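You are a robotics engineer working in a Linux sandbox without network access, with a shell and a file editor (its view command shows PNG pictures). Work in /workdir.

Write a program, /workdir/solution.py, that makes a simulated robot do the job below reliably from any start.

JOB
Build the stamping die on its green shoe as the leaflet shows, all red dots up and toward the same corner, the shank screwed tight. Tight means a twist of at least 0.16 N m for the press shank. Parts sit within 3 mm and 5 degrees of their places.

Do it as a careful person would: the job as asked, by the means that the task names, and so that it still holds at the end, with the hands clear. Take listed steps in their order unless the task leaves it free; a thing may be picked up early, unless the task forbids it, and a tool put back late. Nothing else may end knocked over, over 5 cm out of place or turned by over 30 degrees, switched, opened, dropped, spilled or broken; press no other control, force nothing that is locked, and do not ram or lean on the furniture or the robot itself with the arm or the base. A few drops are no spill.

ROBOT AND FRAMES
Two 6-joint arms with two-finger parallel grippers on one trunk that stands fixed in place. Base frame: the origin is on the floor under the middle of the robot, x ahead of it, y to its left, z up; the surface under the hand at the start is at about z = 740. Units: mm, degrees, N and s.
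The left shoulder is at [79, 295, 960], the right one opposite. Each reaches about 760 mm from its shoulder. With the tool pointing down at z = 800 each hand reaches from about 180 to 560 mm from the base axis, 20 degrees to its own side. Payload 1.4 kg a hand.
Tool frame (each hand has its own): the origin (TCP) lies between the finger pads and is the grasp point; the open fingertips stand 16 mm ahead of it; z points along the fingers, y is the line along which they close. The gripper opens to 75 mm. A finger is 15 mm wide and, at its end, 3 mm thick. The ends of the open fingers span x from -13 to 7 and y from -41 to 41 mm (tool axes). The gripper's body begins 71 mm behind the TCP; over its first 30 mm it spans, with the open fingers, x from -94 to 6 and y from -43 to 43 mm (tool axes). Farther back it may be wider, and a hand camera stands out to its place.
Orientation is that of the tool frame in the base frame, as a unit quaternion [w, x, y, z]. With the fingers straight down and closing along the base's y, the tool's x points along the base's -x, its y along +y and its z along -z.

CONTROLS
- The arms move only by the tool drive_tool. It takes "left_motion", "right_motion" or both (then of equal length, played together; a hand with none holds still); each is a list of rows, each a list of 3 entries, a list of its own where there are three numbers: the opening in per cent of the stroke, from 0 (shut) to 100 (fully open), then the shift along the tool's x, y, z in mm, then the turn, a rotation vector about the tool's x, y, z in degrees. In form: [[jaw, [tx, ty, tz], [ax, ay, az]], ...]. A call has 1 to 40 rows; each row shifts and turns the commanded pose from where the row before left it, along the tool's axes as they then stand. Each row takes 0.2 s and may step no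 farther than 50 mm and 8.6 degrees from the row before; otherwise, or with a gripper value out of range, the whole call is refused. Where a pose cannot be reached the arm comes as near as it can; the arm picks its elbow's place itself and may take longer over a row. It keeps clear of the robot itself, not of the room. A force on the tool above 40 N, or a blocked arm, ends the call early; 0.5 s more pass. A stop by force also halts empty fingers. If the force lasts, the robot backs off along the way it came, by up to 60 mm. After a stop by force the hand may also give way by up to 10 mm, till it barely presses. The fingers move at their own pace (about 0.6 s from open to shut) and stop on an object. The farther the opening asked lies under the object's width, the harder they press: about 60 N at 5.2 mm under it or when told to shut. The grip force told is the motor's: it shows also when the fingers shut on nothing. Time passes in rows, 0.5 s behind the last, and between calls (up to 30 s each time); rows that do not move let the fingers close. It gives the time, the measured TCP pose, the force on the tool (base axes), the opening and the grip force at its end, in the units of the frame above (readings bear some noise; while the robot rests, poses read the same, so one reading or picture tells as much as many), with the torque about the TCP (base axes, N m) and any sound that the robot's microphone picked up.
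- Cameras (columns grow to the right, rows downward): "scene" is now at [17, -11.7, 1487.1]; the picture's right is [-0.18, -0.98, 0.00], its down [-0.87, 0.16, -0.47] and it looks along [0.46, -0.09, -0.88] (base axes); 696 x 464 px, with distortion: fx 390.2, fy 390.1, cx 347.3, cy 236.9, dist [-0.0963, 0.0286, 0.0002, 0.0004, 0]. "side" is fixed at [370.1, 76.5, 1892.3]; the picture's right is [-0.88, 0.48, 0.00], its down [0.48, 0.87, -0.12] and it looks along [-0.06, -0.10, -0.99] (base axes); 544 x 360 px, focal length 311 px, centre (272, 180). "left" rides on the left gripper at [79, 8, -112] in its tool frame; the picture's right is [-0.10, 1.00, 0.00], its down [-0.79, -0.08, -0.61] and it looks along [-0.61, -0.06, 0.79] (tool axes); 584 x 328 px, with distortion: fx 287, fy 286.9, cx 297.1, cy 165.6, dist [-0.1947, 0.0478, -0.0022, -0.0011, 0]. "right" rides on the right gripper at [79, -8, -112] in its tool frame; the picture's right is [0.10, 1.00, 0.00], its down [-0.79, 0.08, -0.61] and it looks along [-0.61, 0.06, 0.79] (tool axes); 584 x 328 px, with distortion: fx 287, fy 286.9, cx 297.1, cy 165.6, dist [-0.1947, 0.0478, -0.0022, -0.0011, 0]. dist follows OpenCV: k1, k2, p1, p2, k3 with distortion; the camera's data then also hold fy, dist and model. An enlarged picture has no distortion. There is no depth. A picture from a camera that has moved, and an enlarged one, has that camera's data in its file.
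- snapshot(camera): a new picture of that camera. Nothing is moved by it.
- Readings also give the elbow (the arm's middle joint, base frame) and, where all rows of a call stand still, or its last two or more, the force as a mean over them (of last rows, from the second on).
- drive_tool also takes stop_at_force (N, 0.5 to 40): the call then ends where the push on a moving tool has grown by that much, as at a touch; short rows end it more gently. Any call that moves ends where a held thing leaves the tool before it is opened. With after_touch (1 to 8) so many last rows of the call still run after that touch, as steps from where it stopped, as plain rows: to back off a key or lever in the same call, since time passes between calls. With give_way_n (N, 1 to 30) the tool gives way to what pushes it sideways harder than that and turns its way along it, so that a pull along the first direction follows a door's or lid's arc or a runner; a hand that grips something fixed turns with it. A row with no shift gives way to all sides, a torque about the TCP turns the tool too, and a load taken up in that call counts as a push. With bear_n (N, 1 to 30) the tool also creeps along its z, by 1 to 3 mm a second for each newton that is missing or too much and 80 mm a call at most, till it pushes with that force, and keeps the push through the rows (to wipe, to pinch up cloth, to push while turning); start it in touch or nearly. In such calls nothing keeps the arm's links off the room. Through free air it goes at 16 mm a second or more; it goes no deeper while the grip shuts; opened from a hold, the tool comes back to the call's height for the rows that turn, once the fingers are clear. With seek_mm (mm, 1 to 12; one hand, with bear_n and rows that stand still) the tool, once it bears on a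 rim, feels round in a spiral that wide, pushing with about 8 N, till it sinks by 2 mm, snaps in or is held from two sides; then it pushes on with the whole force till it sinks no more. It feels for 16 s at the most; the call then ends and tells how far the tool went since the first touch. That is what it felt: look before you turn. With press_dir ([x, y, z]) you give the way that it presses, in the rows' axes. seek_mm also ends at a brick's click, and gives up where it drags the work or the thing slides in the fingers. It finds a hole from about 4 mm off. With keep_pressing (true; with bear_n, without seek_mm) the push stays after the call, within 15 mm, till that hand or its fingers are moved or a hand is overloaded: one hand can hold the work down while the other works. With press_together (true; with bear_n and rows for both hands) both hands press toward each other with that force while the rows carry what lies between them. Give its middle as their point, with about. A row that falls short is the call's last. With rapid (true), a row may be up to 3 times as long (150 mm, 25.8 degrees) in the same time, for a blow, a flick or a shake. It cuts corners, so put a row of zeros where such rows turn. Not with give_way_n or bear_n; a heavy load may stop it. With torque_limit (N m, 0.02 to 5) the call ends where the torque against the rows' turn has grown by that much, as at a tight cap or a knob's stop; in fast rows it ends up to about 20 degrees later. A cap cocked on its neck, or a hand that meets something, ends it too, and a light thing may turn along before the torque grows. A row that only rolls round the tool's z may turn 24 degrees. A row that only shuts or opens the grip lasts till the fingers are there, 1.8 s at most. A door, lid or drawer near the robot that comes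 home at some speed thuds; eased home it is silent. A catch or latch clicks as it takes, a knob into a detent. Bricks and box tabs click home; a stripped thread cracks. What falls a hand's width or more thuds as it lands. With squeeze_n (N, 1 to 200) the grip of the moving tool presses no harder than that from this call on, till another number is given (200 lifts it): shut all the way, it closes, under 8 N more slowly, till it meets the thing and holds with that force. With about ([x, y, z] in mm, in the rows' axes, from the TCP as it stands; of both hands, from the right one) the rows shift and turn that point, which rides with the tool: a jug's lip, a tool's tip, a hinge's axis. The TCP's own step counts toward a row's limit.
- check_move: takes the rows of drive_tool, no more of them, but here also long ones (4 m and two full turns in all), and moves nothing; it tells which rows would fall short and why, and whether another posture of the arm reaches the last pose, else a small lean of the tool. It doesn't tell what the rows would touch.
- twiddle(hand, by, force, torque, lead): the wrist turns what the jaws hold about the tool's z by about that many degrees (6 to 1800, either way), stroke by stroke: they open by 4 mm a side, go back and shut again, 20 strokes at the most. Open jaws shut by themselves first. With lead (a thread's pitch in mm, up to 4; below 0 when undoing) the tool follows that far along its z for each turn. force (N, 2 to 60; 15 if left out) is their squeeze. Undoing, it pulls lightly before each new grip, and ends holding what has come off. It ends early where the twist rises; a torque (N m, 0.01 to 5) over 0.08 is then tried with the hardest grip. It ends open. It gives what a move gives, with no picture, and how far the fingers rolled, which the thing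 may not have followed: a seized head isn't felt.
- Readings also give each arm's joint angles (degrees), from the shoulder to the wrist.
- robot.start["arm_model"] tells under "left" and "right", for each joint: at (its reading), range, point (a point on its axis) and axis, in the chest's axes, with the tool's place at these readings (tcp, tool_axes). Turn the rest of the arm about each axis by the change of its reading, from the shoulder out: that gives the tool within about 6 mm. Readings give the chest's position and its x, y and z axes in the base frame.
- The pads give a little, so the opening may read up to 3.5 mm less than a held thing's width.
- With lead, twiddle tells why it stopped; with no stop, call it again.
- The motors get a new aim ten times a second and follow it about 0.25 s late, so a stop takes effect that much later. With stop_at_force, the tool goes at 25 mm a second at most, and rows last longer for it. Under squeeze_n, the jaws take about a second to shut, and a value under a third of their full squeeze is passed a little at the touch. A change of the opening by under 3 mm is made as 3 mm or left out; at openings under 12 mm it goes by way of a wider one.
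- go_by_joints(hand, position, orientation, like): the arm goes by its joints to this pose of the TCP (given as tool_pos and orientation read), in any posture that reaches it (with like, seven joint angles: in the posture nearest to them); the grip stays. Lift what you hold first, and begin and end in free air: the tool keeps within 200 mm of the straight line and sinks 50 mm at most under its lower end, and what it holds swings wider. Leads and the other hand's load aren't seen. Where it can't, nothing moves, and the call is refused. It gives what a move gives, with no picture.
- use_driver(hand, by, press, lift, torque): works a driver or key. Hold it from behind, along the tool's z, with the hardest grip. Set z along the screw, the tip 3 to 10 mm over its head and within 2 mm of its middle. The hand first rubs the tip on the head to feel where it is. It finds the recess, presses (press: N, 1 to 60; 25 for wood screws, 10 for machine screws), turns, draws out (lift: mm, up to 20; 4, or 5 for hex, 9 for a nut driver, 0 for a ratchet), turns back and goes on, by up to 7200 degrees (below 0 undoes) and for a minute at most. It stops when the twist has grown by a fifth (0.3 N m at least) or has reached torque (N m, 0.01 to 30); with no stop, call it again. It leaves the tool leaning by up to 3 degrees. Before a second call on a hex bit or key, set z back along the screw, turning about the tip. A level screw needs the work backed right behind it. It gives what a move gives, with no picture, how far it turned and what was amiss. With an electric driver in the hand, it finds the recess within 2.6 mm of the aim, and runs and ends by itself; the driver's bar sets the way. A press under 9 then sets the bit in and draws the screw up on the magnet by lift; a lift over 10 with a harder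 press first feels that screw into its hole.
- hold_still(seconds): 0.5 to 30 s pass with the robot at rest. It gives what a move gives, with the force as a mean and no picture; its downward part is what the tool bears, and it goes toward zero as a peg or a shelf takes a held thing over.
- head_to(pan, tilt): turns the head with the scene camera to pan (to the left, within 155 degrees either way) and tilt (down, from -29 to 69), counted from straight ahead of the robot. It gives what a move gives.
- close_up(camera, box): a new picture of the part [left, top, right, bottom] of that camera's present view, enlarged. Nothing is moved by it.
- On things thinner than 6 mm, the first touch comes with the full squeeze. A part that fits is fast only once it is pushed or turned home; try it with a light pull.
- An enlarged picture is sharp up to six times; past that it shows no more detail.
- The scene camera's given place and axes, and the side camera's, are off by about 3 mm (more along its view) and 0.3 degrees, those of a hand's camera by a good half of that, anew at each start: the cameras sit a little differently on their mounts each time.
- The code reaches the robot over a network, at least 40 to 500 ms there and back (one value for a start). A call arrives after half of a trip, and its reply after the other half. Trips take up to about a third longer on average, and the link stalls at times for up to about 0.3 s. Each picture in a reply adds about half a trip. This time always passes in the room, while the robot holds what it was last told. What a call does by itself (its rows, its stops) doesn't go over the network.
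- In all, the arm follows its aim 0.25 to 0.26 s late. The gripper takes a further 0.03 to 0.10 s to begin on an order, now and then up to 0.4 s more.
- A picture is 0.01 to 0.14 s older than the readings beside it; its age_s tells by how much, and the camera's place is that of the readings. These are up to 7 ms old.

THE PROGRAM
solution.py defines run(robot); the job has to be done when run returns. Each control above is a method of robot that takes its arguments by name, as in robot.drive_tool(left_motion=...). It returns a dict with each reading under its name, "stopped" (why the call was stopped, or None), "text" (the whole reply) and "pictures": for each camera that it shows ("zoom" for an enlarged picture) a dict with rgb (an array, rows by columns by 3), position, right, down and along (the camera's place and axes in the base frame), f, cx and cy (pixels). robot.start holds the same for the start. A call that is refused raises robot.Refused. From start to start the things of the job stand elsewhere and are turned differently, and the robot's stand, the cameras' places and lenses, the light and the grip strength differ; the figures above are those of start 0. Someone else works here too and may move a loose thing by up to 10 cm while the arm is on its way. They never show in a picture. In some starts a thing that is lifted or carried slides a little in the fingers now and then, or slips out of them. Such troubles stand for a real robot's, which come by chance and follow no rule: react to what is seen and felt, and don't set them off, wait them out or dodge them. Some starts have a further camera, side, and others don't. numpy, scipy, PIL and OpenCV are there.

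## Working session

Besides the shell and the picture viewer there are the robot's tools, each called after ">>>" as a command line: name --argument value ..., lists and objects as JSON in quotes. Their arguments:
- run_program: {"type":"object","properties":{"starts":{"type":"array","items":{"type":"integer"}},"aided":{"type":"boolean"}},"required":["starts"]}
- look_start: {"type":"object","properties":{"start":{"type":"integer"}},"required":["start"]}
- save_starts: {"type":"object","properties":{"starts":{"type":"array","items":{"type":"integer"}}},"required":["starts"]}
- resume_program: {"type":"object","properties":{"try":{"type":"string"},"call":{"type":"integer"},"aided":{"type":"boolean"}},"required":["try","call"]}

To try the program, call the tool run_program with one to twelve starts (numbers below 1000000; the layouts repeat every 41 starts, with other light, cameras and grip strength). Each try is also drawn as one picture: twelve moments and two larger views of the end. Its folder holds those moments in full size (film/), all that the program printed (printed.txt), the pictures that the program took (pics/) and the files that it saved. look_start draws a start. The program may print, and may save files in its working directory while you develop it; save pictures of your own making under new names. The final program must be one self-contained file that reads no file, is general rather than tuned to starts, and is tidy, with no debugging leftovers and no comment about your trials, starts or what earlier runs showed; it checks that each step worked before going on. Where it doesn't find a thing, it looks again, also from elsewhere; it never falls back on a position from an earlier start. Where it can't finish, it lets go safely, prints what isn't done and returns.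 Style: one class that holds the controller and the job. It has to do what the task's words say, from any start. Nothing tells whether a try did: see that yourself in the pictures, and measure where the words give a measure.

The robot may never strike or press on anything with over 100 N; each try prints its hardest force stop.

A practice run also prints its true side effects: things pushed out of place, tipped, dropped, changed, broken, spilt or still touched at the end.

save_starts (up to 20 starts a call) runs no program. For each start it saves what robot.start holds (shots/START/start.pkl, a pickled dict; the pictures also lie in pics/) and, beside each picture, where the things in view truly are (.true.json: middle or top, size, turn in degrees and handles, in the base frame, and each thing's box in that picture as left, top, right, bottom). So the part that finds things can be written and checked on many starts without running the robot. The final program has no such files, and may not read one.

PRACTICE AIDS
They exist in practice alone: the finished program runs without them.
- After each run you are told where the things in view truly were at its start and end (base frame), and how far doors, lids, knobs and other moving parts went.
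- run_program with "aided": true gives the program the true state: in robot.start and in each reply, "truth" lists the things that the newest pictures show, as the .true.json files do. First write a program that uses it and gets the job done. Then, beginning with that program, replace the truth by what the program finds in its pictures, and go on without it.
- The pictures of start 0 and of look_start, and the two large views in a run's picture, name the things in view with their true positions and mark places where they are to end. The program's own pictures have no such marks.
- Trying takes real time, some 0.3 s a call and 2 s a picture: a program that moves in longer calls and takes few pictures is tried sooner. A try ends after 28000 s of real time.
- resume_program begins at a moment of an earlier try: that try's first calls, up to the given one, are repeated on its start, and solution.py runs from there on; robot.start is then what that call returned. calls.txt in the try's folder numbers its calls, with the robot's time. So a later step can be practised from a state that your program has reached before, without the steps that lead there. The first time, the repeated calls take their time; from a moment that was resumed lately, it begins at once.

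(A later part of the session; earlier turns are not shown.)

View /workdir/v/b.png

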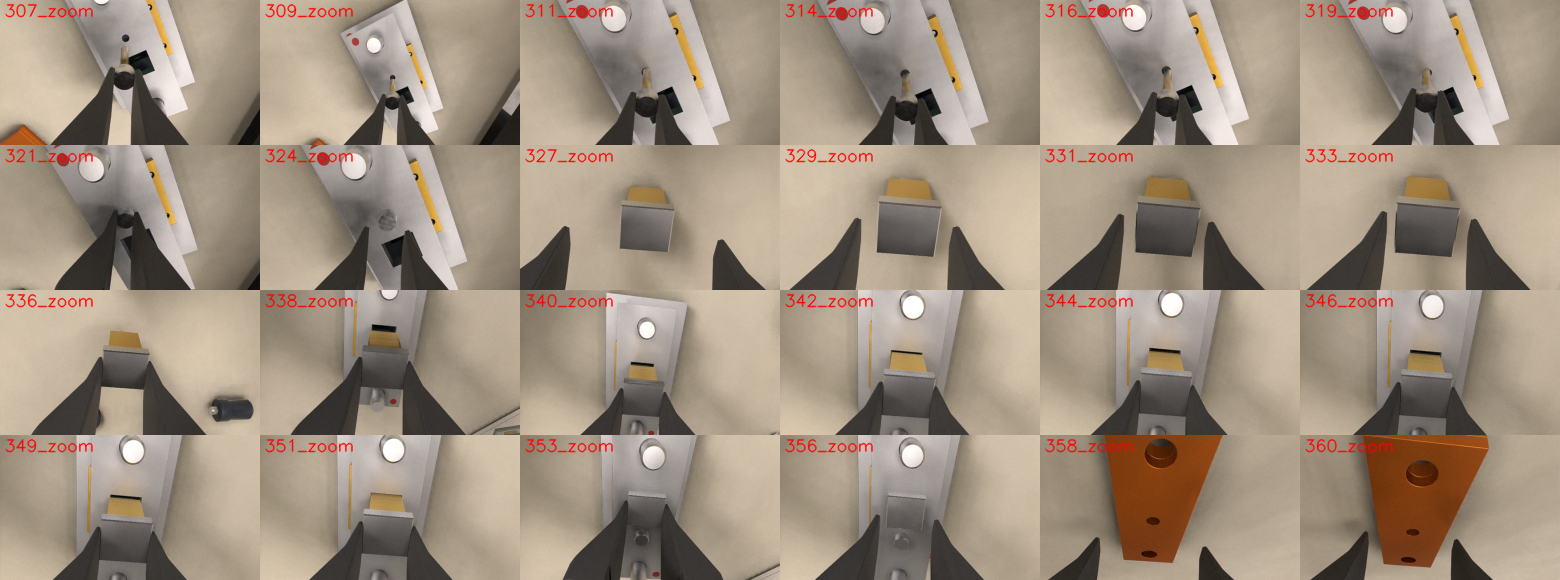

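View /workdir/runs/068_start195/film.png

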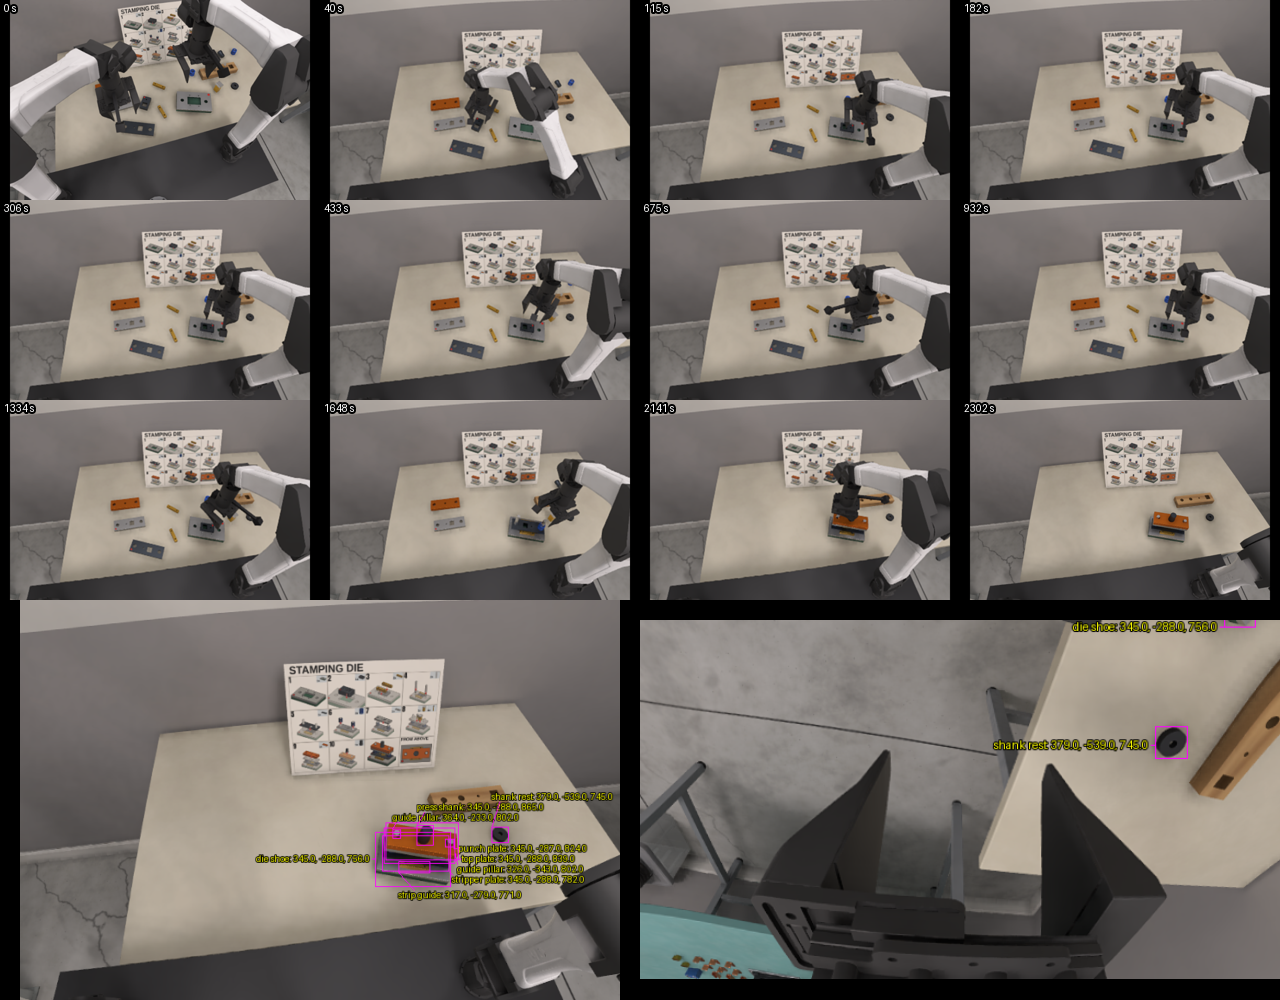

